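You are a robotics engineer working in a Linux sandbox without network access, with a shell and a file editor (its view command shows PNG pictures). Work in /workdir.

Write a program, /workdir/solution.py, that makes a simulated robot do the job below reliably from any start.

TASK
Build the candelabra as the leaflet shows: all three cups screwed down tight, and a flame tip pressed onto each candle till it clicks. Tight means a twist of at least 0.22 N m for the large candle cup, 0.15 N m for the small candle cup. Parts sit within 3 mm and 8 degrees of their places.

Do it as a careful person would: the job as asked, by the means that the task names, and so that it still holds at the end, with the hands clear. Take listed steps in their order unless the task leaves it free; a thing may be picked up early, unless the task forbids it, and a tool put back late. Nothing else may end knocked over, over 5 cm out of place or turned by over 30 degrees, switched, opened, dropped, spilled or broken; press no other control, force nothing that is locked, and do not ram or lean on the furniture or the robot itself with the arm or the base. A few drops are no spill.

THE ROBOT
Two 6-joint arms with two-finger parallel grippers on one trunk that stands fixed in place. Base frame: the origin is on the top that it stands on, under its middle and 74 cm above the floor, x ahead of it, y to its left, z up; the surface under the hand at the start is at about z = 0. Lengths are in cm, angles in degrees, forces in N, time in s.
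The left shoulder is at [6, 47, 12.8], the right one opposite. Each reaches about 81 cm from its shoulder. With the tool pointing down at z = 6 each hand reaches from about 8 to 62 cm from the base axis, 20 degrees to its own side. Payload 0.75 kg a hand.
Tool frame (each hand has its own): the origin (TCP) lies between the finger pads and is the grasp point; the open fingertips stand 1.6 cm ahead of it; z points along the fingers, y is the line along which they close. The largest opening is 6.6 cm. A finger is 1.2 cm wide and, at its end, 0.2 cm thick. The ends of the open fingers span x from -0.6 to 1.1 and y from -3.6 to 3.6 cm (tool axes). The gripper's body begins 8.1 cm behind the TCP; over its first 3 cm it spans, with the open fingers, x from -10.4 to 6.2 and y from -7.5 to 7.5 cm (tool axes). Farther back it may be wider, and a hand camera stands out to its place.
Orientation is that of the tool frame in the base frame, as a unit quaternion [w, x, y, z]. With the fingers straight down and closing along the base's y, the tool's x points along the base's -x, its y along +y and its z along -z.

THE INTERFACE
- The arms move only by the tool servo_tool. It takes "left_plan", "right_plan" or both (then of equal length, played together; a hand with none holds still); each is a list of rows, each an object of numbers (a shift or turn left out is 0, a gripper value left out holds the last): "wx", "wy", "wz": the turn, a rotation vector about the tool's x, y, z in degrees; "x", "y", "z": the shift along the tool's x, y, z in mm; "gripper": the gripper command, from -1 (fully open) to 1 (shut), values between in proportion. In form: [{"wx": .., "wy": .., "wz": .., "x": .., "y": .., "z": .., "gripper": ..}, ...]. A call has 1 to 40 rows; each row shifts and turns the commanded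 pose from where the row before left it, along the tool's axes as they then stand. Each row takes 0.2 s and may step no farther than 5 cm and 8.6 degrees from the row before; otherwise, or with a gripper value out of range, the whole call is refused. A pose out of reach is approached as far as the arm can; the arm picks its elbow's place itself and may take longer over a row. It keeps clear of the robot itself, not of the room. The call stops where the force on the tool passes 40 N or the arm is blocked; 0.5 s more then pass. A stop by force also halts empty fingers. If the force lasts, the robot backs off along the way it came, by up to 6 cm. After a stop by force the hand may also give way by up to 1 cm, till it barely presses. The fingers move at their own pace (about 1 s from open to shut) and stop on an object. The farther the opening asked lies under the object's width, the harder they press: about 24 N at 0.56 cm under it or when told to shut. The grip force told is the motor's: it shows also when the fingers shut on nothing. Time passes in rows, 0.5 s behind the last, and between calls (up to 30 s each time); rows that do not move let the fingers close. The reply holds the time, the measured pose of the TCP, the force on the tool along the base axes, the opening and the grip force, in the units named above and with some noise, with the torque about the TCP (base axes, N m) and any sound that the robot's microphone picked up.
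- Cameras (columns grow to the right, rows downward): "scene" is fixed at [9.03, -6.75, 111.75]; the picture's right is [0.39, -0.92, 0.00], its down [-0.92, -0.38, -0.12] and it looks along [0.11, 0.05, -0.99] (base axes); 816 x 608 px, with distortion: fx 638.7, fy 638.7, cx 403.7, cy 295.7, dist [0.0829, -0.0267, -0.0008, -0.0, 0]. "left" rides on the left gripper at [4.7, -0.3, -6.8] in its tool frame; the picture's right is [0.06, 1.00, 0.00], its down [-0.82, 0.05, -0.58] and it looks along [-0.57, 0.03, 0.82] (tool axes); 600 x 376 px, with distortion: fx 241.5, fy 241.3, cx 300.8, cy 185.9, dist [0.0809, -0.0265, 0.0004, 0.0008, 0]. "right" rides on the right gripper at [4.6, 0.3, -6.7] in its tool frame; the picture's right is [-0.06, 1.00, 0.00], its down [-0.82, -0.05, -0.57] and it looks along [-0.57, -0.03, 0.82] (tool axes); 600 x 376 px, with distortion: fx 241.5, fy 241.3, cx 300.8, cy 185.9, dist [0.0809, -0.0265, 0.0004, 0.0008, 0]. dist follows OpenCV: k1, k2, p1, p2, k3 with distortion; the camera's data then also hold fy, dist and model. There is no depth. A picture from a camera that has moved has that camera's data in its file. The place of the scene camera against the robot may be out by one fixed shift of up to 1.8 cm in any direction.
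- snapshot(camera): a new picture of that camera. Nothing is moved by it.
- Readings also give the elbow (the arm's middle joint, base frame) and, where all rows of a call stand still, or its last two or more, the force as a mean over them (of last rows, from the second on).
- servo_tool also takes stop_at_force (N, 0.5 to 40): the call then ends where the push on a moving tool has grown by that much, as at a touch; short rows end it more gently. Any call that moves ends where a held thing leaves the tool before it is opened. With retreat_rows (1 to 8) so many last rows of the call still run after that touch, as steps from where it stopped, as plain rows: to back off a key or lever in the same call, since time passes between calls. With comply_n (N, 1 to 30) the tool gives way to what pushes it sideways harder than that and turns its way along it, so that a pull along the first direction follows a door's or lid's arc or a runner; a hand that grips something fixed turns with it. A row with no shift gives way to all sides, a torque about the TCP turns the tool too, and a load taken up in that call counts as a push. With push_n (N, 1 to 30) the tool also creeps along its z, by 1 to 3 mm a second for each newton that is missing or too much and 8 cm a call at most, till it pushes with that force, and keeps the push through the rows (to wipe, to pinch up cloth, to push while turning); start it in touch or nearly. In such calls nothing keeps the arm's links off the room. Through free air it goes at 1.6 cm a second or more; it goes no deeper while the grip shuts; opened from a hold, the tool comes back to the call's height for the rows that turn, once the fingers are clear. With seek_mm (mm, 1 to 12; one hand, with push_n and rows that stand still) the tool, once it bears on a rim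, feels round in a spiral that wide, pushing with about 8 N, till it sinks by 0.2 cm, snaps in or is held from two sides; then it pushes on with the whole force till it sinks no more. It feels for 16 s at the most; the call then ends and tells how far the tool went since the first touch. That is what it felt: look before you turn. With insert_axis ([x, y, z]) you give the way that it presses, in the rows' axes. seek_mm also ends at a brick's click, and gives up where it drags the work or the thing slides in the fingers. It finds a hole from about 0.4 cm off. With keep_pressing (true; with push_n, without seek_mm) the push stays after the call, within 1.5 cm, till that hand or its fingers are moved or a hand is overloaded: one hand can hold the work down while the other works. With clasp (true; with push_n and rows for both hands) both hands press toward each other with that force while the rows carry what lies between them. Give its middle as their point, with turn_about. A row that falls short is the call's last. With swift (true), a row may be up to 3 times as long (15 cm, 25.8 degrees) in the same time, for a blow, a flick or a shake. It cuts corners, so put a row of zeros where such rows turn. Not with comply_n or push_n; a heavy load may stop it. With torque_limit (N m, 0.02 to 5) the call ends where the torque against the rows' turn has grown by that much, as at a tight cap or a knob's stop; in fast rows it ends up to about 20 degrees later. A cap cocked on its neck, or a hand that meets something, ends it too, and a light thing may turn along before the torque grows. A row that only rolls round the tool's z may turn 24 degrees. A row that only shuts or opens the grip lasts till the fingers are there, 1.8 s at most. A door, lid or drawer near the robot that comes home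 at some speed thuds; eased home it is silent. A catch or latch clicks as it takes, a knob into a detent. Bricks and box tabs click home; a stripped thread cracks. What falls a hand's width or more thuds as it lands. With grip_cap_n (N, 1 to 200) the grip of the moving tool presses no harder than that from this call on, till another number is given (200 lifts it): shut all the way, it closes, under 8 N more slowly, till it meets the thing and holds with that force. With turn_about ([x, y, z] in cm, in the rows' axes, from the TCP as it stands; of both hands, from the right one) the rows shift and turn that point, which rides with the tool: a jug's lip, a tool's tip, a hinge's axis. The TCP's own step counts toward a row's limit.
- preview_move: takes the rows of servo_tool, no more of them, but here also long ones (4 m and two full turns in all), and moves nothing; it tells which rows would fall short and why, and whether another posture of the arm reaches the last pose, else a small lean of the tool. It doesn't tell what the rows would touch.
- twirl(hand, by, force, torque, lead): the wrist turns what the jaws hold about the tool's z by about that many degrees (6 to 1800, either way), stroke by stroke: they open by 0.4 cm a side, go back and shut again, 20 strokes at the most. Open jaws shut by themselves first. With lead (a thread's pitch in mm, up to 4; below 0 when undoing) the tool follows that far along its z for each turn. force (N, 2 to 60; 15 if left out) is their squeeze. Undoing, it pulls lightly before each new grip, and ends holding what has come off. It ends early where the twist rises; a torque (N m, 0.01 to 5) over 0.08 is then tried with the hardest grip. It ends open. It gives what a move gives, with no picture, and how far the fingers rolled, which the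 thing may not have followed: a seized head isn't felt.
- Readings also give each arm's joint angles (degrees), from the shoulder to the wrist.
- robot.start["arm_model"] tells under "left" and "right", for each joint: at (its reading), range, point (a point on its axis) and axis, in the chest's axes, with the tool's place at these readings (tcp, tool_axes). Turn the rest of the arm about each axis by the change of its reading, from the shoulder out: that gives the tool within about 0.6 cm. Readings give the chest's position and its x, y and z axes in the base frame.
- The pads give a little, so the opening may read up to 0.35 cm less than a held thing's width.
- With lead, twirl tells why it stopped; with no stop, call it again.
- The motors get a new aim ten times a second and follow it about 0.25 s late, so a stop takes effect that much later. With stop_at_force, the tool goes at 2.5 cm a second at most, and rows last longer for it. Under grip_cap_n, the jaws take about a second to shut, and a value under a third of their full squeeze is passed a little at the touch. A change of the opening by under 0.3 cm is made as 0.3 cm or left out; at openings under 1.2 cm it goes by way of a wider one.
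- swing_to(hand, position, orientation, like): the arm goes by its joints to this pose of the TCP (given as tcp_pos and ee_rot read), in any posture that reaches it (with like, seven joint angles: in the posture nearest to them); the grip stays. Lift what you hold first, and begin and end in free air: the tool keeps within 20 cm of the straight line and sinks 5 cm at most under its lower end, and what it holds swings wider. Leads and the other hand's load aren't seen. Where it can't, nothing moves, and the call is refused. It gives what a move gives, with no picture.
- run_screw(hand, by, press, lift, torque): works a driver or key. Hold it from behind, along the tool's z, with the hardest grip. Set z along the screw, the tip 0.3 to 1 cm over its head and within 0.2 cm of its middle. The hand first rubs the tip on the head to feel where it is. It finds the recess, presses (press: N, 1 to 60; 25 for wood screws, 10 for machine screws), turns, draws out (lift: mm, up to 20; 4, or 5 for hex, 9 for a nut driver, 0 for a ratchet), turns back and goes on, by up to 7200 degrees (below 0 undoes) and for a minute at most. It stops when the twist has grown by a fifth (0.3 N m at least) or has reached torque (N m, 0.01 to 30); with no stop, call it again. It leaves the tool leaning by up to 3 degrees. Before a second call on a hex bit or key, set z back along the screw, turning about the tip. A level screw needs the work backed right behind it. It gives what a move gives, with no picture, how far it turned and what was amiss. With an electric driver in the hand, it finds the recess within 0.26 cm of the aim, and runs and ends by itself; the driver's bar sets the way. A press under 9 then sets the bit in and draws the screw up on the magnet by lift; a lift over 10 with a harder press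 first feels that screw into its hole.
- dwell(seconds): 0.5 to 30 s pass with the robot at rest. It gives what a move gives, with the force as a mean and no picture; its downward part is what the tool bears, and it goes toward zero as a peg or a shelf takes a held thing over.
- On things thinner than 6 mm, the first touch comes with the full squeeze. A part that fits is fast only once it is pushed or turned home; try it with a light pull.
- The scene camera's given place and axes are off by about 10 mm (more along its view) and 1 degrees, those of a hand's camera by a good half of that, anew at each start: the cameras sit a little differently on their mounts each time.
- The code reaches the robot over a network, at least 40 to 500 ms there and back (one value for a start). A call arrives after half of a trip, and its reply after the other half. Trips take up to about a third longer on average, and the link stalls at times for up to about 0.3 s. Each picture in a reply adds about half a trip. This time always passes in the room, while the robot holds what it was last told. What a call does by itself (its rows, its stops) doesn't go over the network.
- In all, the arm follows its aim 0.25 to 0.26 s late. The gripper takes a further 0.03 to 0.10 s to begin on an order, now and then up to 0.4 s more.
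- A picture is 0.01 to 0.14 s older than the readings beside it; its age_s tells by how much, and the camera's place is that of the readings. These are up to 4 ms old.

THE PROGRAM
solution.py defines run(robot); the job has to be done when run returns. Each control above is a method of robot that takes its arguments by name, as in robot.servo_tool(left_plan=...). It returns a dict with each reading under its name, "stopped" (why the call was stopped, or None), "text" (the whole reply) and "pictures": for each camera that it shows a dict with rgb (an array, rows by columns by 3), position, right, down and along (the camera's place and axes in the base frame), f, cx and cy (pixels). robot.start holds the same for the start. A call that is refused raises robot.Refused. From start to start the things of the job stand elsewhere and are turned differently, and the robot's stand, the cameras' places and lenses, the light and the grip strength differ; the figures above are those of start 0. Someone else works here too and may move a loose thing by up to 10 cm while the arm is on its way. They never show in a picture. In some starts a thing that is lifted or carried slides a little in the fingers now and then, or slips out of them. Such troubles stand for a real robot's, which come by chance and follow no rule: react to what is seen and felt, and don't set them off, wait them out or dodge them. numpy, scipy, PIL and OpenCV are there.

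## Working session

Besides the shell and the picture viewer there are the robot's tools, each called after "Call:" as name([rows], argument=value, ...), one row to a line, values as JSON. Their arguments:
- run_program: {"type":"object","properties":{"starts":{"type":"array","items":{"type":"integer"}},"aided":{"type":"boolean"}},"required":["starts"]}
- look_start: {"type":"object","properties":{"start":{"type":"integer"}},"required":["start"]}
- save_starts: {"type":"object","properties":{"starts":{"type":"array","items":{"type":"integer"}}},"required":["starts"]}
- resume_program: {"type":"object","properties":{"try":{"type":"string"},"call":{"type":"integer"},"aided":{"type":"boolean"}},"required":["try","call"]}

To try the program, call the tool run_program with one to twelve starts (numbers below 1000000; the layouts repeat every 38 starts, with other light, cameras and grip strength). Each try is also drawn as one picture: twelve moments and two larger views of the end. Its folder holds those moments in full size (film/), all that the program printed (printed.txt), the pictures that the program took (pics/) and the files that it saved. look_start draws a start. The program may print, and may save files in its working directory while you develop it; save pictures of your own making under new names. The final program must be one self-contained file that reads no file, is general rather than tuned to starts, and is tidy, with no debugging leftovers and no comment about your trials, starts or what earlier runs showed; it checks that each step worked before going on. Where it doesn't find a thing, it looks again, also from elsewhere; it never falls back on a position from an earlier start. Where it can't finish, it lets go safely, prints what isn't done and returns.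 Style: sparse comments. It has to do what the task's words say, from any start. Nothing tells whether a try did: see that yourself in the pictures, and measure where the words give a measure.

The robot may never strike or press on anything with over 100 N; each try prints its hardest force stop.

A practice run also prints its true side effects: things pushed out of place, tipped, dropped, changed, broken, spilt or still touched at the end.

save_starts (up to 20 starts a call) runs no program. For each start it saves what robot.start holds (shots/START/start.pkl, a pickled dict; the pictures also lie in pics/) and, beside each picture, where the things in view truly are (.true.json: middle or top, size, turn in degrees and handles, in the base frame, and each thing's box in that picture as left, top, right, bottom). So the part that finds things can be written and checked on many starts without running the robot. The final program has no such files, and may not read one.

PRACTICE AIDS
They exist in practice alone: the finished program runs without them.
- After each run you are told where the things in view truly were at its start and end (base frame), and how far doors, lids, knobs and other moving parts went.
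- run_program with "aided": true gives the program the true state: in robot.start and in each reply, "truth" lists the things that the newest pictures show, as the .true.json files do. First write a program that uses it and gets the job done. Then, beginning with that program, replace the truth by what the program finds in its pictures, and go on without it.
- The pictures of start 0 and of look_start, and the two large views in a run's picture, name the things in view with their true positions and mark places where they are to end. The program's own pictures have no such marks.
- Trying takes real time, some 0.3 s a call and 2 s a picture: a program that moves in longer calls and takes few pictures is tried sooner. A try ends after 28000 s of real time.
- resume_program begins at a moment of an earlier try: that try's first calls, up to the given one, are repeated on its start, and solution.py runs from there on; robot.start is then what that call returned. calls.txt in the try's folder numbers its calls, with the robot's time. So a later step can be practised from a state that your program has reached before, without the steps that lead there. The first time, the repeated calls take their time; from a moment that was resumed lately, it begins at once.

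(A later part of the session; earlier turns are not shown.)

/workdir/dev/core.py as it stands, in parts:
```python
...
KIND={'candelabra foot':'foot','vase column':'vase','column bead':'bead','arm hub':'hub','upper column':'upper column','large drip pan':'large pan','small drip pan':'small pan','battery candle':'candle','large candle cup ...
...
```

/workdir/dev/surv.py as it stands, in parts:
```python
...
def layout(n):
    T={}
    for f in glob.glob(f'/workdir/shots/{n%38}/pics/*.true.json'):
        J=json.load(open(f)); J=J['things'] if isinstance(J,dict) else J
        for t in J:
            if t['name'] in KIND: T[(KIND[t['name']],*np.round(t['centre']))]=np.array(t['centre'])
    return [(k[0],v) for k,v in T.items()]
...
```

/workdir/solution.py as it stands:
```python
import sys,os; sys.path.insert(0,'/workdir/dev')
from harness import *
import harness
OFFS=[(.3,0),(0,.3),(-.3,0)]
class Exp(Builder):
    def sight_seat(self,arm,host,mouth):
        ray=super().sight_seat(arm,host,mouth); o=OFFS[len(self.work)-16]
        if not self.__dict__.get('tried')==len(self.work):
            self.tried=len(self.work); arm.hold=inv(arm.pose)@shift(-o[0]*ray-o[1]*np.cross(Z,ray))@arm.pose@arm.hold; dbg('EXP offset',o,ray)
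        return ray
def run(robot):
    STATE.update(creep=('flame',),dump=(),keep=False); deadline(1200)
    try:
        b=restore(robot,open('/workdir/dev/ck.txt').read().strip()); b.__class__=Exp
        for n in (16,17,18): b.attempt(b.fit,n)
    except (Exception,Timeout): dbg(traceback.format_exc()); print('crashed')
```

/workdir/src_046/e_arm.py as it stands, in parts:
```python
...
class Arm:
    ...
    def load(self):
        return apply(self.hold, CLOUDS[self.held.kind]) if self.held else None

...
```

```bash
cd /workdir && cat src/i_grasp.py src/e_arm.py
```

```text
# ---------------------------------------------------------------- choosing how to hold a part

# Per kind: the point between the pads, the width there, how far the fingertips pass it, and their best tilt from its axis.
Grip = collections.namedtuple('Grip', 'point width depth tilt')
GRIPS = {'foot': Grip(17 * Z, 0.78, 0.9, 30), 'vase': Grip(2.5 * Z, 3.76, 0.7, 45), 'bead': Grip(1.05 * Z, 3.2, 0.5, 30),
         'hub': Grip(1.6 * Z, 5.4, 0.7, 30), 'upper column': Grip(3.3 * Z, 2.1, 0.7, 30),
         'large pan': Grip(0.78 * Z, 5.8, 0.4, 20), 'small pan': Grip(0.78 * Z, 4.6, 0.4, 20),
         'large cup': Grip(2.4 * Z, 3.3, 0.8, 0), 'small cup': Grip(2.4 * Z, 2.7, 0.8, 0),
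         'arm': Grip(STUD * X + 4.69 * Z, 1.8, 0.4, 60), 'candle': Grip(3.9 * Z, 2.0, 0.6, 25),
         'flame': Grip(1.1 * Z, 1.5, 0.6, 20)}
TILTS = (0, 15, 25, 35, 45, 55, 65, 80)
SPINS = [turn(Z * angle) for angle in range(0, 360, 15)]
SIDEWAYS = [a for a in range(0, 360, 15) if abs(a % 180 - 90) <= 30]
STANDOFF = 6
# Balls round the robot's stands, from which it keeps its hands out: middle and radius.
GUARDS = np.array([(6, 47, 4.8, 12), (6, -47, 4.8, 12), (0, 0, 4.8, 8)])


@functools.cache
def grasp(kind, heading, tilt, roll):
    """The tool's pose in the part's frame."""
    point, width, depth, _ = GRIPS[kind]
    pad = np.array([0.3 * (tilt > 0), 0, 1.6 - (depth if tilt < 40 else min(depth, max(0.25, width / 2 - 0.5)))])
    if tilt > 125:
        point, pad = Z * min(point[2] + 0.7 * depth, CLOUDS[kind][:, 2].max() - 0.15), np.array([0.85 if roll else -0.2, 0, 1.6])
    return shift(point) @ pointing(heading, tilt, roll) @ shift(-pad)


def gape(kind, extra=None):
    return min(WIDEST, GRIPS[kind].width + (extra or (1.4 if kind == 'arm' else 2.2)))


class Seat:
    """Where a part may go: poses that are all equally good, and from how high it has to come down to them."""

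    def __init__(self, poses, rise=3.0, fall=0.0, tilts=TILTS, headings=range(0, 360, 15), grips=None):
        self.poses, self.rise, self.fall = poses, rise, fall
        self.tilts, self.headings, self.grips = tilts, headings, grips


class Plan:
    def __init__(self, cost, arm, grip, pick, pose, put, fall):
        self.cost, self.arm, self.grip, self.pick, self.pose, self.put, self.fall = cost, arm, grip, pick, pose, put, fall


class Chooser:
    """Finds the best way for one arm to take a part and bring it to a seat."""

    def __init__(self, arm, kind, points, failed):
        self.arm, self.kind, self.failed, self.memory = arm, kind, failed, {}
        self.open = Space(arm, points, gape(kind))
        self.narrow = Space(arm, points, gape(kind, 1.0))
        self.itself = Space(arm, CLOUDS[kind] + 50 * Z, gape(kind))

    def recall(self, method, T, *more, guess=None):
        """A method's answer for a pose, worked out once; or, till then, the guess if one is given."""
        key = (method.__name__, *more, (T.round(2) + 0.0).tobytes())
        if key not in self.memory and guess is None:
            self.memory[key] = method(T, *more)
        return self.memory.get(key, guess)

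    def posture(self, T, rise):
        """The strain and the joints for a tool pose, with room to draw back and to rise."""
        options = []
        for q in self.arm.solutions(T) if T[2, 2] < 0.1 else []:
            near = [nearest(self.arm.solutions(P), q) for P in (T @ shift(-STANDOFF * Z), shift(rise * Z) @ T)]
            if all(p is not None and p[4] * q[4] > 0 and abs(p - q).max() < 45 for p in near):
                leverage = (self.kind == 'foot') * (max(0, 95 - q[2]) / 15) ** 2
                options.append((max(map(strain, near + [q])) + 3 * (q[4] < 0) + (q[3] / 100) ** 2 + leverage, q))
        return min(options, key=first, default=(np.inf, None))

    def crowding(self, space, poses, q):
        least = np.full(2, 9.0)
        for T in poses:
            least = np.minimum(least, space.gaps(T))
            if least[0] < 0.12 or least[1] < 0.6:
                return np.inf
        if space.forearm_gap(q) < 1.5:
            return np.inf
        intrusion = (GUARDS[:, 3] - norm(apply(poses[0], space.extremes)[:, None] - GUARDS[:, :3], axis=2)).max()
        return 0.4 / (least[0] + 0.3) + 1.5 / (least[1] + 0.3) + 4 * max(0, intrusion)

    def fits(self, grip):
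        return all(min(self.itself.gaps(shift(50 * Z) @ grip @ shift(-d * Z))) > 0.15 for d in (0, 1.5, 3))

    def taking(self, T):
        poses = [T @ shift(-d * Z) for d in (0, 2, 4, STANDOFF)] + [shift(4 * Z) @ T]
        repeats = sum(norm(twist(inv(T) @ F) * [10, 10, 10, 1, 1, 1]) < 45 for F in self.failed)
        return 3 * repeats + self.crowding(self.open, poses, self.recall(self.posture, T, 4)[1])

    def putting(self, T, rise, most):
        """The crowding on the way down, and how far the part has to be left to slide by itself."""
        q = self.recall(self.posture, T, rise)[1]
        for fall in np.arange(most % 1, most + 0.1, 1.0):
            low = shift(fall * Z) @ T
            poses = [low @ shift(-d * Z) for d in (0, 2, 4)] + [shift(h * Z) @ T for h in np.arange(fall + 2, rise, 2.5)]
            cost = self.crowding(self.narrow, poses, q)
            if cost < np.inf:
                return cost + 0.6 * fall, fall
        return np.inf, 0

    def best(self, pose, seat, limit=25.0):
        """The best plan from where the part lies; where the seat names grips, it is in the hand already."""
        rise, grips, pairs = seat.rise, seat.grips, []
        for tilt, grip in grips or [(tilt, grasp(self.kind, heading, tilt, roll)) for tilt in seat.tilts
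                                    for heading in seat.headings for roll in (0, 180)]:
            goals = [goal for goal in seat.poses
                     if self.recall(self.putting, goal @ grip, rise, seat.fall, guess=(0, 0))[0] < limit
                     and self.recall(self.posture, goal @ grip, rise, guess=(0, 0))[0] < limit]
            if goals and self.recall(self.taking, pose @ grip, guess=0) < limit:
                skew = (min(tilt, 180 - tilt) - GRIPS[self.kind].tilt) / 25
                cost = 0 if grips else 0.6 * self.recall(self.posture, pose @ grip, 4)[0] + skew ** 2
                pairs += [(cost + self.recall(self.posture, goal @ grip, rise)[0], grip, goal) for goal in goals if cost < limit]
        plan = None
        for cost, grip, goal in sorted(pairs, key=first):
            if cost + 0.5 > limit:
                break
            if not grips and self.recall(self.putting, goal @ grip, rise, seat.fall, guess=(0, 0))[0] < limit:
                cost += self.recall(self.taking, pose @ grip) if self.recall(self.fits, grip) else np.inf
            if cost < limit:
                extra, fall = self.recall(self.putting, goal @ grip, rise, seat.fall)
                if cost + extra < limit:
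                    limit = cost + extra
                    plan = Plan(limit, self.arm, grip, self.recall(self.posture, pose @ grip, 4)[1], goal,
                                self.recall(self.posture, goal @ grip, rise)[1], fall)
        return plan
# ---------------------------------------------------------------- the arms

AXES = (Z, Y, Y, Z, Y, Z)
LINKS = [shift(v) for v in (0, 0, (6, 0, 30), (0, 0, 30), 0, 0)]
HAND = shift((0, 0, 20))
LIMITS = np.array([[-175, -104, 2, -175, -105, -175], [175, 70, 178, 175, 126, 175]])
FRICTION = np.array([0.35, 0.8, 0.6, 0.4, 0.3, 0.6])
SWAYS = 1.8 * unit(corners(*[range(-2, 3)] * 3))


class Trouble(Exception):
    """A step did not work out."""


def forward(q, count=6):
    T = np.eye(4)
    for link, axis, angle in zip(LINKS[:count], AXES, q):
        T = T @ link @ turn(axis * angle)
    return T @ HAND if count == 6 else T


def backward(T):
    """Joint angles, with the wrist bent either way, for a tool pose seen from the shoulder."""
    (x, y, z), upper = (T[:3, 3] - 20 * T[:3, 2]).tolist(), math.hypot(6, 30)
    bend = (x * x + y * y + z * z - upper ** 2 - 900) / (60 * upper)
    if abs(bend) > 1:
        return []
    bend, lean, swing = math.acos(bend), math.atan2(6, 30), math.atan2(y, x)
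    rise = math.atan2(math.hypot(x, y), z) - math.atan2(30 * math.sin(bend), upper + 30 * math.cos(bend))
    c, s, u, v = math.cos(swing), math.sin(swing), math.cos(rise + bend), math.sin(rise + bend)
    M = (np.array([[c * u, s * u, -v], [-s, c, 0], [c * v, s * v, u]]) @ T[:3, :3]).tolist()
    wrist = math.atan2(M[1][2], M[0][2]), math.atan2(math.hypot(M[0][2], M[1][2]), M[2][2]), math.atan2(M[2][1], -M[2][0])
    *q, a, b, c = map(math.degrees, (swing, rise - lean, bend + lean, *wrist))
    return [np.array([*q, a, b, c]), np.array([*q, wrap(a + 180), -b, wrap(c + 180)])]


def nearest(options, q):
    return min(options, key=lambda other: abs(other - q).sum(), default=None)


def sag(q):
    """How far the motors' aim has to lead the joints against the arm's weight."""
    return np.array([0, -0.025 * np.hypot(*forward(q, 4)[:2, 3]), -0.55, 0, 0, 0])


class Link:
    """The line to the robot, with its latest readings."""

    def __init__(self, robot):
        self.robot, self.readings, self.clicks = robot, robot.start, 0

    def call(self, name, **arguments):
        try:
            reply = getattr(self.robot, name)(**arguments)
        except self.robot.Refused as refusal:
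            raise Trouble(f'{name} was refused: {refusal}') from refusal
        if 'left_tcp_pos' in reply:
            self.readings = reply
        self.clicks += any(sound in str(reply.get('heard')) for sound in ('click', 'snap'))
        return reply


class Arm:
    """One arm. 'Read' poses are the robot's own; all others are corrected by the calibration."""

    def __init__(self, link, name, side):
        self.link, self.name, self.side = link, name, side
        self.shoulder = shift((6, 47 * side, 12.8))
        self.base = Var(self.shoulder, (0.5, 0.3, 0.1), 0.5)
        self.offsets = [Var(np.eye(4), 0, 2 * axis) for axis in AXES]
        self.mount = Var(inv(self.read) @ told_pose(link.readings['pictures'][name]), 0.6, 0.3)
        self.correction = np.zeros(6)
        self.held = self.hold = self.table = self.last_sight = None
        self.way_out = []
        self.forget_aim()

    @property
    def read(self):
        w, x, y, z = self.link.readings[self.name + '_ee_rot']
        T = shift(self.link.readings[self.name + '_tcp_pos'])
        T[:3, :3] = Rotation.from_quat([x, y, z, w]).as_matrix()
        return T

    @property
    def joints(self):
        mirror = -self.side
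        return np.delete(self.link.readings[self.name + '_joint angles'], 2) * [mirror, 1, 1, mirror, 1, mirror]

    @property
    def opening(self):
        return self.link.readings[self.name + '_gripper_width']

    @property
    def torque(self):
        return self.link.readings[self.name + '_wrist_torque'][2]

    @property
    def pose(self):
        return resolve(self.chain())[0]

    def chain(self):
        q, links = self.joints, [self.base]
        for link, axis, angle, offset in zip(LINKS, AXES, q, self.offsets):
            links += [link @ turn(axis * angle), offset]
        return links + [HAND @ inv(self.shoulder @ forward(q)) @ self.read]

    def calibration(self):
        return [self.base, self.mount, *self.offsets]

    def adopt_calibration(self):
        self.correction = np.array([twist(offset.T)[3:] @ axis for offset, axis in zip(self.offsets, AXES)])

    def frame(self, q, count=6):
        return self.base.T @ forward(q + self.correction, count)

    def solutions(self, T, margin=4):
        options = [q - self.correction for q in backward(inv(self.base.T) @ T)]
        return [q for q in options if q[2] > 20 and np.minimum(q - LIMITS[0], LIMITS[1] - q).min() > margin]

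    def posture(self, T, like):
        q = nearest(self.solutions(T, 1), like)
        if q is None or abs(q - like).max() > 70:
            raise Trouble(f'the {self.name} arm does not reach that far')
        return q

    def forget_aim(self):
        self.aim = self.shoulder @ forward(self.joints + sag(self.joints))

    def play(self, aims, **options):
        """Sends the motors' aim through these read poses. False if the robot stopped short."""
        steps = [twist(inv(A) @ B) * [10, 10, 10, 1, 1, 1] for A, B in zip([self.aim] + aims, aims)]
        rows = [dict(zip(('x', 'y', 'z', 'wx', 'wy', 'wz'), map(float, step))) for step in steps]
        for k in range(0, len(rows), 40):
            reply = self.link.call('servo_tool', **{self.name + '_plan': rows[k:k + 40]}, **options)
            if reply['stopped']:
                self.forget_aim()
                if 'left the tool' in reply['stopped']:
                    raise Trouble(f'the {self.name} hand lost its load')
                return False
        self.aim = aims[-1]
        return True

    def travel(self, goal):
        """Moves the joints straight to goal. False if they came to rest elsewhere."""
        q, lead = self.joints + sag(self.joints), goal + sag(goal)
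        if q[4] * goal[4] < 0:
            self.swing(lead)
            return abs(self.joints - goal).max() < 8
        tracked = nearest(backward(inv(self.shoulder) @ self.aim), q)
        if tracked is not None and abs(tracked - q).max() < 5:
            q = q + np.clip(tracked - q, -FRICTION, FRICTION)
        self.aim = self.shoulder @ forward(q)
        dense = [forward(q + (lead - q) * t) for t in np.linspace(0, 1, 9)]
        pace = max(max(norm(d[:3]) / 4, norm(d[3:]) / 7.5) for d in (twist(inv(A) @ B) for A, B in zip(dense, dense[1:])))
        slowness = 3 if self.held and self.held.kind == 'foot' else 1
        count = int(slowness * max(8 * pace, abs(lead - q).max() / 10)) + 1
        shares = np.r_[0.35, np.arange(1, count), count - 0.35, count, count] / count
        if not self.play([self.shoulder @ forward(q + (lead - q) * t) for t in shares]):
            raise Trouble('the arm met something on its way')
        note('travel', self, goal)
        return abs(self.joints - goal).max() < 8

    def swing(self, q):
        T = self.shoulder @ forward(q)
        like = np.insert(q * [-self.side, 1, 1, -self.side, 1, -self.side], 2, 0)
        orientation = np.roll(Rotation.from_matrix(T[:3, :3]).as_quat(), 1)
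        self.link.call('swing_to', hand=self.name, position=T[:3, 3].tolist(), orientation=orientation.tolist(), like=like.tolist())
        self.aim = T
        note('travel', self, q, 1)

    def push(self, shift_by, turn_by=np.zeros(3), pace=2.0, **options):
        """Shifts and turns the aim by so much, in base axes."""
        q = self.joints
        back = (self.shoulder @ forward(q) @ inv(self.frame(q)))[:3, :3]
        goal = placed(turn(back @ turn_by) @ self.aim, self.aim[:3, 3] + back @ shift_by)
        count = int(max(norm(shift_by) / pace, norm(turn_by) / 7)) + 1
        return self.play([blend(self.aim, goal, (k + 1) / count) for k in range(count)], **options)

    def error(self, goal, point=np.zeros(3)):
        """The shift that a point in tool axes still has to make, and the tool's turn, in base axes."""
        now = self.pose
        return apply(goal, point) - apply(now, point), twist(goal @ inv(now))[3:]

    def slide(self, goal, within=0.3, pace=2.0):
        """Goes straight to a pose nearby."""
        for _ in range(4):
            gap, angle = self.error(goal)
            if norm(gap) > 12 or norm(angle) > 30:
                raise Trouble('the hand is not where it should be')
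            if norm(gap) < within and norm(angle) < 1:
                return
            if not self.push(gap, angle, pace):
                raise Trouble('the hand met something')

    def sway(self, goal, way, point):
        """A turn per cm of approach that keeps every joint moving, so that none sticks and lags."""
        centre = shift(apply(goal, point))
        moves = [np.eye(4), shift(-way)] + [centre @ turn(axis) @ inv(centre) for axis in (X, Y, Z)]
        postures = [nearest(self.solutions(M @ goal, -20), self.joints) for M in moves]
        if any(q is None for q in postures):
            return np.zeros(3)
        rates = np.array(postures[1:]) - postures[0]
        return SWAYS[abs(rates[0] + SWAYS @ rates[1:])[:, :5].min(1).argmax()]

    def creep(self, goal, way, distances, point=np.zeros(3), free=0.0, give=0.3, sway=np.zeros(3), leak=0.0):
        """Closes in on goal along a way, in steps that keep a point of the tool on its line.

        Nearer than free, it stops where the tool falls behind by give. Returns the distance left.
        """
        due = self.error(goal, point)[0] @ way
        for count, distance in enumerate(distances):
            gap, angle = self.error(goal, point)
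            left, gain = gap @ way, 0.8 if count < 3 else 0.55
            if due <= free and left - due > give:
                return left
            ahead = due - distance + (left - due) * (gain if due > free else leak)
            angle = 0.5 * gain * (angle + sway * due) + sway * (distance - due)
            swing = np.cross(np.radians(angle), self.pose[:3, :3] @ point)
            if not self.push(gain * (gap - left * way) + ahead * way - swing, angle, 0.5):
                raise Trouble('the hand met something')
            note('creep', self, goal, point, way, distance)
            due = distance
        return self.error(goal, point)[0] @ way

    def feel(self, goal, point):
        """Shoves a point of the tool, which bears on a rim, about goal until it sinks in."""
        start = self.error(goal, point)[0][2]
        for _ in range(8):
            gap, angle = self.error(goal, point)
            note('creep', self, goal, point, -Z, 9)
            if gap[2] > start + 0.2:
                return
            swing = np.cross(np.radians(0.2 * angle), self.pose[:3, :3] @ point)
            self.push(0.15 * unit(gap * [1, 1, 0]) - swing, 0.2 * angle, 0.05)

    def rock(self, point, lean):
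        """Rocks the tool once round, about a point in its axes."""
        pivot = shift(apply(self.aim, point))
        self.play([pivot @ turn(v) @ inv(pivot) @ self.aim for v in [*ring(lean, 0, 0.8 * lean), lean * X, 0 * X]])

    def press(self, way, force, rows=2, **options):
        """Lets the robot push along a way with this force."""
        axis = (way @ self.pose[:3, :3]).tolist()
        reply = self.link.call('servo_tool', **{self.name + '_plan': [{}] * rows}, push_n=force, insert_axis=axis, **options)
        self.forget_aim()
        return reply

    def roll(self, angle, pace, sink=0.0, **options):
        """Turns the last joint alone, by pace a row."""
        shares = np.linspace(0, 1, int(abs(angle) / pace) + 2)[1:]
        return self.play([self.aim @ turn(Z * angle * t) @ shift(Z * sink * t) for t in shares], **options)

    def grip(self, opening, force=200):
        if abs(opening - self.opening) < 0.1:
            return
        plan = [{'gripper': float(np.clip(1 - 2 * opening / WIDEST, -1, 1))}]
        self.link.call('servo_tool', **{self.name + '_plan': plan}, grip_cap_n=force)

    def look(self):
        """A new picture, and the chain to the hand as it stood then."""
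        picture = self.link.call('snapshot', camera=self.name)['pictures'][self.name]
        hand = self.chain() + [Var(np.eye(4), 0.08, 0.15)]
        sight = Sight(picture, hand + [self.mount], [Body(fingers(self.opening), hand, 0.06)])
        sight.arm, sight.hand, self.last_sight = self, hand, sight
        return sight

    def imagine(self, T, blockers=()):
        """The camera's view if the tool stood at T."""
        view = copy.copy(self.last_sight)
        view.chain = [T, self.mount]
        view.bodies = [Body(fingers(self.opening), [T], 0.2), *blockers]
        if self.held:
            view.bodies.append(Body(SHAPES[self.held.kind], [T, self.hold], 0.2))
        return view

    def body(self):
        return Body(fingers(self.opening) + HOUSING, self.chain(), 0.15)

    def bodies(self):
        forearm = Body(turned(Hull(corners(*FOREARM[0]))), [self.frame(self.joints, 3)], 0.15)
        return [self.body(), forearm] + ([Body(SHAPES[self.held.kind], [self.pose, self.hold], 0)] if self.held else [])

    def holds(self, part):
        return abs(self.opening - GRIPS[part.kind].width) < 0.5

    def hold_links(self, swing):
        grip = shift(GRIPS[self.held.kind].point)
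        point = shift((self.hold @ grip)[:3, 3])
        spin = {'hub': 3 * Z, 'arm': (0, swing / 2, 3)}.get(self.held.kind, 0)
        return [Var(point, 0.3, (1, swing, 1)), Var(inv(point) @ self.hold @ grip, 0, spin), inv(grip)]

    def load(self):
        return apply(self.hold, CLOUDS[self.held.kind]) if self.held else None

    def cloud(self):
        forearm = np.vstack([ring(4, z, 2.5) for z in np.arange(-4, 33, 2.5)])
        points = np.vstack([apply(T, hull.cloud) for hull, T in self.body().shapes])
        if self.held:
            points = np.vstack([points, self.load()])
        return thinned(np.vstack([apply(self.pose, points), apply(self.frame(self.joints, 3), forearm)]), 0.8)


def told_pose(picture):
    u, _, v = np.linalg.svd(np.column_stack([picture['right'], picture['down'], picture['along']]))
    T = shift(picture['position'])
    T[:3, :3] = u @ v
    return T
```

```bash
cd /workdir && cat dev/harness.py dev/whole.py dev/lg.sh dev/make.py; sed -n 1,60p runs/046_start102/printed.txt | cut -c1-220
```

```text
import sys; sys.path.insert(0,'/workdir/dev')
from core import *
import resource,core,traceback,io
LOG=[]; STATE=dict(truth=None,n=0,k=0,keep=True); DBG=open('debug.txt','w',buffering=1)
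def dbg(*a): print(f"#{STATE['n']}",*[round(float(x),2) if isinstance(x,(float,np.floating)) else x for x in a],file=DBG)
_call=Link.call
def call(self,name,**k):
    r=_call(self,name,**k); STATE['n']+=1
    if r.get('truth'): STATE['truth']=r['truth']
    if r['stopped']: dbg('STOP',name,r['stopped'])
    for key in r:
        if 'sound' in key or 'heard' in key: dbg('SOUND',key,r[key])
    STATE['last']=r
    if name=='snapshot' and STATE['keep']: LOG.append(dict(n=STATE['n'],cam=k['camera'],pic=r['pictures'][k['camera']],state={a:b for a,b in self.readings.items() if a not in('pictures','text','truth')},truth=r.get('truth')))
    return r
Link.call=call
def save(robot): pickle.dump(dict(start=robot.start,log=LOG),open('log.pkl','wb'))
def pic(name,ims):
    sheet(ims,min(3,len(ims)),f"n{STATE['n']:04d}_{name.replace(' ','_')}.jpg")
def truth(kind,near=None):
    T=[t for t in STATE['truth'] or [] if KIND.get(t['name'])==kind]
    if near is not None: T.sort(key=lambda t:norm(t['centre']-near))
    return [(t['centre'],t['yaw'],t.get('tilt')) for t in T]
def dump(tag,views):
    if any(k in tag for k in STATE.get('dump',())):
        with open(f"v{STATE['n']:04d}_{tag.replace(' ','_')}.pkl",'wb') as f: Packer(f).dump(views)
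def note(what,*a):
    if what=='resight':
        kind,score,sight,part=a; dump('see_'+kind,[sight.showing([part.body()])]); dbg(what,kind,score,part.centre,'tilt',between(part.pose[:3,2],Z),truth(kind,part.centre)[:1]); pic('see_'+kind,[overlay(sight,[part.body()],k=1,box=(0,0,600,376))])
    elif what=='hold':
        arm,score,view,d,swing=a; H=STATE.setdefault('holds',[]); H.append((score,d,overlay(view,k=1.5,box=(0,0,600,376)),view))
        if swing>1:
            best=max(H,key=first); dbg(what,arm.held.kind,np.array([h[0] for h in H]),'open',arm.opening,best[1]); pic('hold_'+arm.held.kind,[best[2]]); dump('hold_'+arm.held.kind,[best[3]]); H.clear()
    elif what=='gauge':
        arm,fit,views,host,point,links,work=a
        dbg(what,' '.join(f'{p.kind[:1]}{p.kind[6:7]}{fit.score(b)*100:.0f}' for p,b in work.items()),'foot',twist(inv(host.chain[0].prior)@host.chain[0].T),*(['held',[round(float(fit.score(v.bodies[-1])),2) for v in views],twist(inv(links[0].prior)@links[0].T),'doubt',10*fit.doubt(host.chain,views[0].hand+links,point)] if links else []))
        dump('gauge_'+(arm.held.kind if links else 'work'),views); pic('gauge_'+(arm.held.kind if links else 'work'),[overlay(v,k=1.5,box=(0,0,600,376)) for v in views])
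    elif what=='travel':
        if abs(a[0].joints-a[1]).max()>4: dbg('TRAVEL',len(a)>2,a[0].joints,a[1])
    elif what=='creep':
        arm,goal,point,way,d=a
        if STATE.get('creep') is True or (arm.held and arm.held.kind in STATE.get('creep',()) and arm.way_out and way[2]<-.6):
            gap,ang=arm.error(goal,point); l=gap@way; dbg('  c',d,l,(10*(gap-l*way))[:2].round(1),ang.round(1),arm.link.readings[arm.name+'_force'][2])
    elif what=='plan':
        part,p,direct=a; dbg('PLAN',part.kind,part.centre,p.arm.name,direct,'cost',p.cost,'tilt',between(-p.grip[:3,2],Z),'fall',p.fall,p.pose[:3,3],p.pick.round() if p.pick is not None else None,p.put.round())
    elif what=='entered':
        arm,d=a; dbg(what,d,truth(arm.held.kind,arm.pose[:3,3])[:1],truth('foot'))
    elif what=='confirm':
        part,score,e=a; dbg('CONFIRM',part.kind,score,e,part.centre,truth(part.kind,part.centre)[:1],truth('foot'))
    elif what=='braced':
        arm,c,T,q=a; dbg(what,arm.name,c,q.round(),'tilt',between(T[:3,2],-Z),'err',*arm.error(T,1.6*Z),arm.link.readings[arm.name+'_force'],truth('foot'))
    elif what=='fine': arm,n=a; dbg('  f',arm.joints[5],arm.torque,n,[t[1:] for t in truth(arm.held.kind,arm.pose[:3,3])[:1]+truth('foot')+truth('hub')])
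    elif what=='reply': brief(a[0])
    elif what=='checkpoint':
        if a[1]=='survey':
            save(a[0].link.robot); LOG.clear(); STATE['keep']=False; dbg('SURVEY missing',a[0].missing(),[(p.kind,p.centre) for p in a[0].parts if p.kind in ('foot','arm')])
        checkpoint(a[0],'survey' if a[1]=='survey' else str(len(a[0].work)-1))
    elif what=='trouble': dbg('TROUBLE',a[1],'|',' < '.join(f.name for f in traceback.extract_tb(a[1].__traceback__)[::-1]))
    elif what=='found':
        dbg('FOUND',[(*f,truth(f[0],f[1])[:1]) for f in a[0]],'missing',a[1]); dump('found',a[2][-8:]) if STATE.get('lost',0)<4 and (a[0] or a[1]) and len(a[2])!=22 else 0; STATE['lost']=STATE.get('lost',0)+bool(a[0] or a[1]); pic('found',[overlay(s,[p.body() for p in a[3]],k=1,box=(0,0,600,376)) for s in a[2][-6:]])
    elif what=='bundle': dbg(what,[round(sum(h for s,b,h,n in a[0].hits if s.arm.name==nm)/sum(n for s,b,h,n in a[0].hits if s.arm.name==nm),2) for nm in('left','right')])
    elif what=='review':
        if a[1]<.55: dbg(what,*a)
    else: dbg(what,*a)
core.note=note
def checkpoint(b,name):
    b.link.call('dwell',seconds=.5); link=b.link; r=link.robot; rd=link.readings; link.robot=None; link.readings={k:v for k,v in rd.items() if k!='pictures'}
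    pickle.dump((b,STATE['n']),open(f'ck_{name}.pkl','wb')); link.robot=r; link.readings=rd; dbg('CHECKPOINT',name,'cpu',time.process_time(),'t',rd['time'],time.strftime('%H:%M'),'MB',resource.getrusage(0).ru_maxrss//1024)
def restore(robot,path):
    b,STATE['n']=pickle.load(open('/workdir/runs/'+path,'rb')); b.link.robot=robot; b.link.readings=robot.start; STATE['truth']=robot.start.get('truth'); b.__class__=Builder
    if b.work and b.work[0].chain[1][2,3]==-15:
        v=b.work[0].chain[0]; v.T=v.prior=v.T@shift(-3*Z); v.spread=np.array([.4,.4,.15,.5,.5,2]); b.work[0].chain[1][2,3]=-12; b.site=shift(-12*Z)@level(v.T)
        if len(b.work)>3: h=b.work[3].chain[-1]; h.spread[5]=0; h.prior=placed(aligned(h.T,Z),h.prior[:3,3])
    b.__dict__.setdefault('failed',[])
    for p in b.parts: p.__dict__.setdefault('fast',False)
    return b
_route=Space.route
def route(self,goal,*a,**k):
    t=time.process_time()
    try: return _route(self,goal,*a,**k)
    except Trouble:
        link=self.arm.link; r=link.robot; link.robot=None; pickle.dump((self,goal),open(f"route_{STATE['n']}.pkl",'wb')); link.robot=r; raise
    finally:
        if time.process_time()-t>3: dbg('slow route',time.process_time()-t)
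Space.route=route
def brief(r,*more):
    dbg('REPLY',r['stopped'],{k:v for k,v in r.items() if not k.startswith(('left_','right_','chest')) and 'joints allow' not in k and k not in('text','truth','pictures','stopped')},*[(k,r[k]) for k in more])

def build(b,first=0,last=18):
    for n in range(first,last+1):
        b.attempt(b.fit,n) if n else b.attempt(b.prepare)
        checkpoint(b,str(n))
class Timeout(BaseException): pass
def deadline(seconds):
    import signal
    def bang(*a): raise Timeout()
    try: signal.signal(signal.SIGALRM,bang); signal.alarm(int(seconds))
    except ValueError: dbg('no alarm')
    STATE['until']=time.time()+seconds
_call2=Link.call
def call2(self,name,**k):
    if time.time()>STATE.get('until',1e99): raise Timeout()
    return _call2(self,name,**k)
Link.call=call2
import sys; sys.path.insert(0,'/workdir/dev')
import harness
def run(robot):
    harness.STATE.update(creep=('arm','flame','candle'),dump=('found','gauge_small pan','gauge_flame')); harness.deadline(5400)
    try: harness.run(robot)
    except (Exception,harness.Timeout): harness.dbg(harness.traceback.format_exc()); print('crashed')
#!/bin/bash
# lg.sh RUN from to [width]
awk -F'[# ]' -v a=$2 -v b=$3 '$2>=a && $2<=b' /workdir/runs/$1/debug.txt | sed -E 's/array//g; s/np.float64//g; s/ +/ /g; s/\[ /[/g; s/ \]/]/g; s/[()]//g; s/servo_tool stopped in //; s/; the commanded pose is now the measured one//' | cut -c1-${4:-220}
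import glob,re,ast,sys
out=[]
for f in sorted(glob.glob('/workdir/src/[a-z]_*.py')):
    lines=[]
    for l in open(f).read().rstrip('\n').split('\n'):
        m=re.match(r"(\s*)note\('(reply|peg|bundle)', (arm\.press\(.*\)|measure\(.*\)|bundle\(.*\))\)$",l)
        if m: lines.append(m[1]+m[3])
        elif not re.match(r'\s*note\(',l): lines.append(l)
    out.append('\n'.join(lines))
s='\n\n\n'.join(out)+'\n'
assert 'note(' not in s
ast.parse(s)
open(sys.argv[1] if len(sys.argv)>1 else '/workdir/solution.py','w').write(s); print(len(s.split('\n')),'lines', max(map(len,s.split('\n'))))
Trouble: the arm met something on its way.
Trouble: the large pan is not where it was.
Trouble: the large pan is not where it was.
Trouble: the large pan is not where it was.
The candelabra is built.
```

```bash
cd /workdir && cat dev/surv.py dev/off.py; ls runs/046_start102 | head -30; ls runs | tail -20
```

```text
import sys; sys.path.insert(0,'/workdir/dev')
from core import *
import core,json
core.note=lambda *a:None
class FakeLink:
    def __init__(s,start): s.readings=start; s.entry=None; s.robot=None
    def call(s,name,**k): return {'pictures':{s.entry['cam']:s.entry['pic']}}
def layout(n):
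    T={}
    for f in glob.glob(f'/workdir/shots/{n%38}/pics/*.true.json'):
        J=json.load(open(f)); J=J['things'] if isinstance(J,dict) else J
        for t in J:
            if t['name'] in KIND: T[(KIND[t['name']],*np.round(t['centre']))]=np.array(t['centre'])
    return [(k[0],v) for k,v in T.items()]
def replay(run):
    d=pickle.load(open(f'/workdir/runs/{run}/log.pkl','rb'))
    b=Builder(type('R',(),dict(start=d['start']))); link=FakeLink(d['start']); b.link=link
    for a in b.arms: a.link=link; a.travel=lambda q:True
    def tour(k):
        S=[]
        for e in d['log'][:22]:
            link.entry=e; link.readings=e['state']; S.append(b.look(b.arms[e['cam']=='right']))
        b.S=S; return S
    b.tour=tour; b.revise0=b.revise; b.survey(); return b
def report(run,b):
    T=layout(int(run.split("start")[1])); bad=[]; off=np.median([min((p.centre-c for p in b.parts),key=norm) for k,c in T],0)
    for k,c in T:
        P=[p for p in b.parts if p.kind==k]; p=min(P,key=lambda p:norm(p.centre-c),default=None)
        if p is None or norm(p.centre-c-off)>(1.3 if k=="arm" else .7): bad.append((k,c,p and p.centre))
    print(run,len(T),'missing',b.missing(),bad,flush=True)
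if __name__=='__main__':
    for run in sys.argv[1:]:
        t=time.time(); b=replay(run); report(run,b); print('   ',round(time.time()-t),[(p.kind,round(s,2)) for p in b.parts[1:] for s in [settle(p,best_views(b.S,p.centre),(2,1.5),b.near(p.centre,8,p))] if s<.6])
import sys,os; sys.path.insert(0,'/workdir/dev'); os.chdir('/tmp')
from harness import *
import harness
class R:
    start={}
    class Refused(Exception): pass
    def preview_move(**k): return {'text':'every row is in reach','stopped':None}
def load(path):
    b=restore(R,path); b.link.readings=pickle.load(open('/workdir/runs/'+path,'rb'))[0].link.readings; return b
def setq(arm,q):
    T=arm.shoulder@forward(q); r=arm.link.readings; m=-arm.side
    r[arm.name+'_joint angles']=list(np.insert(np.array(q)*[m,1,1,m,1,m],2,0)); r[arm.name+'_tcp_pos']=list(T[:3,3]); r[arm.name+'_ee_rot']=list(np.roll(Rotation.from_matrix(T[:3,:3]).as_quat(),1)); arm.aim=T
def desc(p): return p and f"{p.arm.name} c{p.cost:.1f} tilt{between(-p.grip[:3,2],Z):.0f} to {p.pose[:3,3].round(1)} pick {p.pick} put {p.put}"
def topview(b,paths=()):
    k=7; im=np.full((90*k,140*k,3),30,np.uint8)
    def px(p): return int((70-p[1])*k),int((80-p[0])*k)
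    for p in b.fixed: cv2.circle(im,px(p),2,(int(min(255,70+p[2]*12)),)*3,-1)
    for q in b.parts:
        for p in q.cloud(): cv2.circle(im,px(p),1,(0,160,255),-1)
    for P in paths:
        for p in P: cv2.circle(im,px(p),2,(0,255,0),-1)
    cv2.imwrite('/workdir/v/a.png',im)
calls.txt
ck_0.pkl
ck_1.pkl
ck_10.pkl
ck_11.pkl
ck_12.pkl
ck_13.pkl
ck_14.pkl
ck_15.pkl
ck_16.pkl
ck_17.pkl
ck_2.pkl
ck_3.pkl
ck_4.pkl
ck_5.pkl
ck_6.pkl
ck_7.pkl
ck_8.pkl
ck_9.pkl
ck_survey.pkl
debug.txt
film
film.png
log.pkl
n0049_found.jpg
n0058_found.jpg
n0074_found.jpg
n0076_see_bead.jpg
n0080_see_bead.jpg
n0094_hold_bead.jpg
044_start84
044_start85
044_start87
044_start88
044_start89
044_start91
045_start76
046_start100
046_start101
046_start102
046_start104
046_start105
046_start106
046_start92
046_start93
046_start95
046_start97
046_start98
047_start93
048_start93
```

```bash
cd /workdir && dev/lg.sh 046_start102 0 80 330; python3 - <<'E'
import sys; sys.path.insert(0,'dev')
from surv import *
print([ (k,c) for k,c in layout(102) if k in('foot','bead')])
d=pickle.load(open('/workdir/runs/046_start102/log.pkl','rb'))
for i,e in enumerate(d['log'][:22]):
    print(i,e['n'],e['cam'],[np.round(t['centre'],1).tolist() for t in e['truth'] or [] if KIND.get(t['name'])=='foot'])
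E
```

```text
#49 bundle [0.77, 0.31]
#49 review foot 0.22 [35.27 -8.26 9.86]
#49 FOUND ['flame', [30.87, 11.65, 3.7], 0.0, [[31.8, 25.0, 3.7], -99.0, 0], 'small cup', [27.74, -41.71, 1.7], 0.0, [[27.3, -41.1, 1.7], -48.0, 0], 'bead', [21.07, -7.06, 1.], 0.0, [[19.9, -6.8, 1.0], -71.0, 0], 'flame', [32.66, 25.71, 3.7], 0.0, [[31.8, 25.0, 3.7], -99.0, 0], 'small cup', [30.13, -33.49, 1.7], 0.0, [[29.4, -32
#49 bundle [0.79, 0.65]
#49 review foot 0.25 [34.58 -8.67 9.83]
#49 FOUND ['arm', [49.39, -3.67, 0.75], 91.9387235727798, [[48.5, -3.5, 0.7], -47.0, 90], 'small pan', [39.86, -40.15, 2.57], 0.0, [[39.3, -39.8, 2.6], -94.0, 0]] missing []
#49 bundle [0.79, 0.67]
#49 review foot 0.25 [34.44 -8.64 9.83]
#49 FOUND [] missing []
#49 SURVEY missing [] ['arm', [53.01, 16.35, 0.69], 'arm', [49.18, -3.61, 0.73], 'foot', [34.29, -8.68, 9.85]]
#50 CHECKPOINT survey cpu 107.89 t 131.9 15:01 MB 259
#50 site [24. -12. 0.] [34.29 -8.68 0.] ['bead']
#50 PLAN bead [20.33 -6.76 1.] right aside cost 2.15 tilt 15.0 fall 0.0 [12. 6. 0.] [66. 17. 111. 14. 41. 133.] [78. 39. 73. 15. 65. 104.]
#51 STOP row 19 right hand: the force on the tool passed its limit at 40 N the readings are from after the stop
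#51 TROUBLE the arm met something on its way | travel < <genexpr> < <genexpr> < go < take < put_aside < prepare < attempt
#58 review foot 0.08 [34.47 -8.69 9.85]
#58 FOUND [] missing ['foot']
#58 FOUND [] missing ['foot']
#74 FOUND [] missing []
#74 site [24. -12. 0.] [29.1 -13.72 0.] ['bead']
#74 PLAN bead [20.34 -6.73 1.] right aside cost 2.17 tilt 15.0 fall 0.0 [12. 6. 0.] [78. 20. 107. -18. 48. -104.] [78. 39. 73. 15. 65. 104.]
#76 resight bead 0.84 [20.33 -6.8 1.] tilt 0.02 [[19.9, -6.8, 1.0], -71.0, 0]
#80 resight bead 0.88 [20.34 -6.83 1.01] tilt 0.01 [[19.9, -6.8, 1.0], -71.0, 0]
[('foot', array([33.8, -8.8,  9.9])), ('bead', array([19.9, -6.8,  1. ]))]
0 5 left [[33.8, -8.8, 9.9]]
1 7 left [[33.8, -8.8, 9.9]]
2 9 left [[33.8, -8.8, 9.9]]
3 11 left [[33.8, -8.8, 9.9]]
4 13 left [[33.8, -8.8, 9.9]]
5 15 left [[33.8, -8.8, 9.9]]
6 17 left [[33.8, -8.8, 9.9]]
7 19 left [[33.8, -8.8, 9.9]]
8 21 left [[33.8, -8.8, 9.9]]
9 23 left [[33.8, -8.8, 9.9]]
10 25 left [[33.8, -8.8, 9.9]]
11 28 right [[33.8, -8.8, 9.9]]
12 30 right [[33.8, -8.8, 9.9]]
13 32 right [[33.8, -8.8, 9.9]]
14 34 right [[33.8, -8.8, 9.9]]
15 36 right [[33.8, -8.8, 9.9]]
16 38 right [[28.9, -13.6, 9.9]]
17 40 right [[28.9, -13.6, 9.9]]
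18 42 right [[28.9, -13.6, 9.9]]
19 44 right [[28.9, -13.6, 9.9]]
20 46 right [[28.9, -13.6, 9.9]]
21 48 right [[28.9, -13.6, 9.9]]
```

```bash
cd /workdir && grep -H "TROUBLE" runs/0[34]*/debug.txt | grep -E "has moved|not where it was|met something on" | sed -E 's/runs\///; s/\/debug.txt//' | cut -c1-150 | awk '{print}' | head -70; dev/lg.sh 046_start105 0 75 260
```

```text
033_start14:#287 TROUBLE the hub is not where it was | resight < take < fetch < bring < fit < attempt
039_start14:#869 TROUBLE the arm is not where it was | resight < take < fetch < bring < fit < attempt
039_start14:#877 TROUBLE the arm is not where it was | resight < take < fetch < bring < fit < attempt
039_start14:#885 TROUBLE the arm is not where it was | resight < take < fetch < bring < fit < attempt
039_start14:#893 TROUBLE the arm is not where it was | resight < take < fetch < bring < fit < attempt
042_start43:#107 TROUBLE the arm met something on its way | travel < <genexpr> < <genexpr> < go < set_down < prepare < attempt
042_start61:#246 TROUBLE the hub is not where it was | resight < take < fetch < bring < fit < attempt
042_start61:#635 TROUBLE the arm met something on its way | travel < <genexpr> < <genexpr> < go < plug < bring < fit < attempt
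042_start61:#741 TROUBLE the arm is not where it was | resight < set_down < fetch < bring < fit < attempt
042_start72:#90 TROUBLE the vase is not where it was | resight < take < fetch < bring < fit < attempt
042_start72:#418 TROUBLE the large pan is not where it was | resight < take < fetch < bring < fit < attempt
042_start74:#391 TROUBLE the arm met something on its way | travel < <genexpr> < <genexpr> < go < thread < bring < fit < attempt
044_start76:#71 TROUBLE the arm met something on its way | travel < <genexpr> < <genexpr> < go < set_down < prepare < attempt
044_start76:#116 TROUBLE the arm met something on its way | travel < <genexpr> < <genexpr> < go < set_down < prepare < attempt
044_start76:#168 TROUBLE the arm met something on its way | travel < <genexpr> < <genexpr> < go < set_down < prepare < attempt
044_start76:#212 TROUBLE the arm met something on its way | travel < <genexpr> < <genexpr> < go < set_down < prepare < attempt
044_start79:#1062 TROUBLE the hub is not where it was | resight < take < fetch < recover < attempt
044_start79:#2166 TROUBLE the hub is not where it was | resight < take < fetch < recover < attempt
044_start79:#2178 TROUBLE the hub is not where it was | resight < take < fetch < recover < attempt
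044_start79:#2188 TROUBLE the hub is not where it was | resight < take < fetch < recover < attempt
044_start79:#2198 TROUBLE the hub is not where it was | resight < take < fetch < recover < attempt
044_start79:#2664 TROUBLE the hub is not where it was | resight < take < fetch < recover < attempt
044_start82:#379 TROUBLE the candle is not where it was | resight < take < drop < attempt
044_start82:#396 TROUBLE the candle is not where it was | resight < take < drop < attempt
044_start82:#767 TROUBLE the candle is not where it was | resight < take < drop < attempt
044_start82:#1897 TROUBLE the large cup is not where it was | resight < set_down < put_aside < let_go < attempt
044_start83:#64 TROUBLE the candle is not where it was | resight < take < put_aside < prepare < attempt
044_start83:#84 TROUBLE the candle is not where it was | resight < take < put_aside < prepare < attempt
044_start83:#108 TROUBLE the candle is not where it was | resight < take < put_aside < prepare < attempt
044_start83:#131 TROUBLE the candle is not where it was | resight < take < put_aside < prepare < attempt
044_start83:#155 TROUBLE the candle is not where it was | resight < take < put_aside < prepare < attempt
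044_start83:#184 TROUBLE the candle is not where it was | resight < take < put_aside < prepare < attempt
044_start83:#208 TROUBLE the candle is not where it was | resight < take < put_aside < prepare < attempt
044_start83:#228 TROUBLE the candle is not where it was | resight < take < put_aside < prepare < attempt
044_start83:#252 TROUBLE the candle is not where it was | resight < take < put_aside < prepare < attempt
044_start83:#279 TROUBLE the candle is not where it was | resight < take < put_aside < prepare < attempt
044_start84:#60 TROUBLE the candle is not where it was | resight < take < drop < attempt
044_start85:#654 TROUBLE the candle is not where it was | resight < take < put_aside < prepare < attempt
044_start85:#1263 TROUBLE the candle is not where it was | resight < take < put_aside < prepare < attempt
044_start85:#1872 TROUBLE the candle is not where it was | resight < take < put_aside < prepare < attempt
044_start85:#2480 TROUBLE the candle is not where it was | resight < take < put_aside < prepare < attempt
044_start85:#3092 TROUBLE the candle is not where it was | resight < take < put_aside < prepare < attempt
044_start85:#3697 TROUBLE the candle is not where it was | resight < take < put_aside < prepare < attempt
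044_start85:#4311 TROUBLE the candle is not where it was | resight < take < put_aside < prepare < attempt
044_start85:#4926 TROUBLE the candle is not where it was | resight < take < put_aside < prepare < attempt
044_start85:#5545 TROUBLE the candle is not where it was | resight < take < put_aside < prepare < attempt
044_start85:#6160 TROUBLE the candle is not where it was | resight < take < put_aside < prepare < attempt
044_start88:#52 TROUBLE the candle is not where it was | resight < take < put_aside < prepare < attempt
044_start88:#131 TROUBLE the foot is not where it was | resight < set_down < prepare < attempt
044_start88:#373 TROUBLE the upper column is not where it was | resight < take < fetch < recover < attempt
044_start88:#453 TROUBLE the upper column is not where it was | resight < take < fetch < recover < attempt
044_start91:#692 TROUBLE the small pan is not where it was | resight < take < fetch < recover < attempt
044_start91:#943 TROUBLE the small pan is not where it was | resight < take < fetch < recover < attempt
046_start100:#1131 TROUBLE the candelabra is not where it was | gauge < resight < take < take_again < fit < attempt
046_start100:#1139 TROUBLE the candelabra is not where it was | gauge < resight < take < take_again < fit < attempt
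046_start100:#1147 TROUBLE the candelabra is not where it was | gauge < resight < take < take_again < fit < attempt
046_start100:#1159 TROUBLE the candelabra is not where it was | gauge < resight < take < take_again < fit < attempt
046_start100:#1173 TROUBLE the candelabra is not where it was | gauge < resight < take < take_again < fit < attempt
046_start100:#1184 TROUBLE the candelabra is not where it was | gauge < resight < take < take_again < fit < attempt
046_start100:#1195 TROUBLE the candelabra is not where it was | gauge < resight < take < take_again < fit < attempt
046_start100:#1206 TROUBLE the candelabra is not where it was | gauge < resight < take < take_again < fit < attempt
046_start102:#51 TROUBLE the arm met something on its way | travel < <genexpr> < <genexpr> < go < take < put_aside < prepare < attempt
046_start102:#464 TROUBLE the large pan is not where it was | resight < take < fetch < bring < fit < attempt
046_start102:#478 TROUBLE the large pan is not where it was | resight < take < fetch < bring < fit < attempt
046_start102:#522 TROUBLE the large pan is not where it was | resight < set_down < fetch < bring < fit < attempt
046_start104:#547 TROUBLE the large cup is not where it was | resight < take < fetch < bring < fit < attempt
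046_start105:#52 TROUBLE the foot is not where it was | resight < take < fetch < prepare < attempt
046_start105:#364 TROUBLE the large pan is not where it was | resight < take < fetch < bring < fit < attempt
046_start105:#1317 TROUBLE the arm is not where it was | resight < set_down < fetch < bring < fit < attempt
046_start106:#937 TROUBLE the small pan is not where it was | resight < take < fetch < bring < fit < attempt
#49 bundle [0.79, 0.52]
#49 review foot 0.44 [31.2 -5.04 9.84]
#49 FOUND ['hub', [27.29, 34.79, 1.38], 0.0, [[27.1, 35.1, 1.4], -115.0, 0], 'candle', [10.25, -21.31, 3.36], 0.0, [[10.5, -21.4, 3.4], -163.0, 0], 'flame', [41.77, 25.84, 3.7], 0.0, [], 'bead', [2.09, -24.79, 1.], 0.0, [[2.2, -25.1, 1.0], -162.0, 0], 'flame',
#49 bundle [0.82, 0.7]
#49 review foot 0.43 [31.14 -4.81 9.83]
#49 FOUND [] missing []
#49 bundle [0.82, 0.71]
#49 review foot 0.43 [31.17 -4.8 9.83]
#49 FOUND [] missing []
#49 SURVEY missing [] ['foot', [31.16, -4.78, 9.85], 'arm', [46.09, 35.78, 1.56], 'arm', [21.28, 17.36, 0.69]]
#50 CHECKPOINT survey cpu 65.66 t 121.2 15:00 MB 259
#50 site [24. -10. 0.] [31.16 -4.78 0.] []
#50 PLAN foot [31.16 -4.78 9.85] right True cost 0.45 tilt 35.0 fall 0.0 [24. -10. 0.] [60. 6. 100. -1. 39. -0.] [67. -9. 117. -7. 37. 10.]
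#52 resight foot 0.1 [31.53 -3.21 9.85] tilt 0.02 [[26.6, -8.3, 9.9], -81.0, 0]
#52 TROUBLE the foot is not where it was | resight < take < fetch < prepare < attempt
#58 FOUND [] missing []
#58 site [24. -10. 0.] [26.63 -8.56 0.] []
#58 PLAN foot [26.63 -8.56 9.85] right True cost 0.45 tilt 25.0 fall 0.0 [24. -10. 0.] [64. 1. 103. -3. 51. 4.] [66. -4. 108. -5. 50. 7.]
#60 resight foot 0.87 [26.74 -8.47 9.85] tilt 0.17 [[26.6, -8.3, 9.9], -81.0, 0]
#64 resight foot 0.92 [26.71 -8.49 9.85] tilt 0.1 [[26.6, -8.3, 9.9], -81.0, 0]
#71 reached 0.02 [-0.02, -0.01, -0.04], [-0.13, 0.04, 0.17]
```

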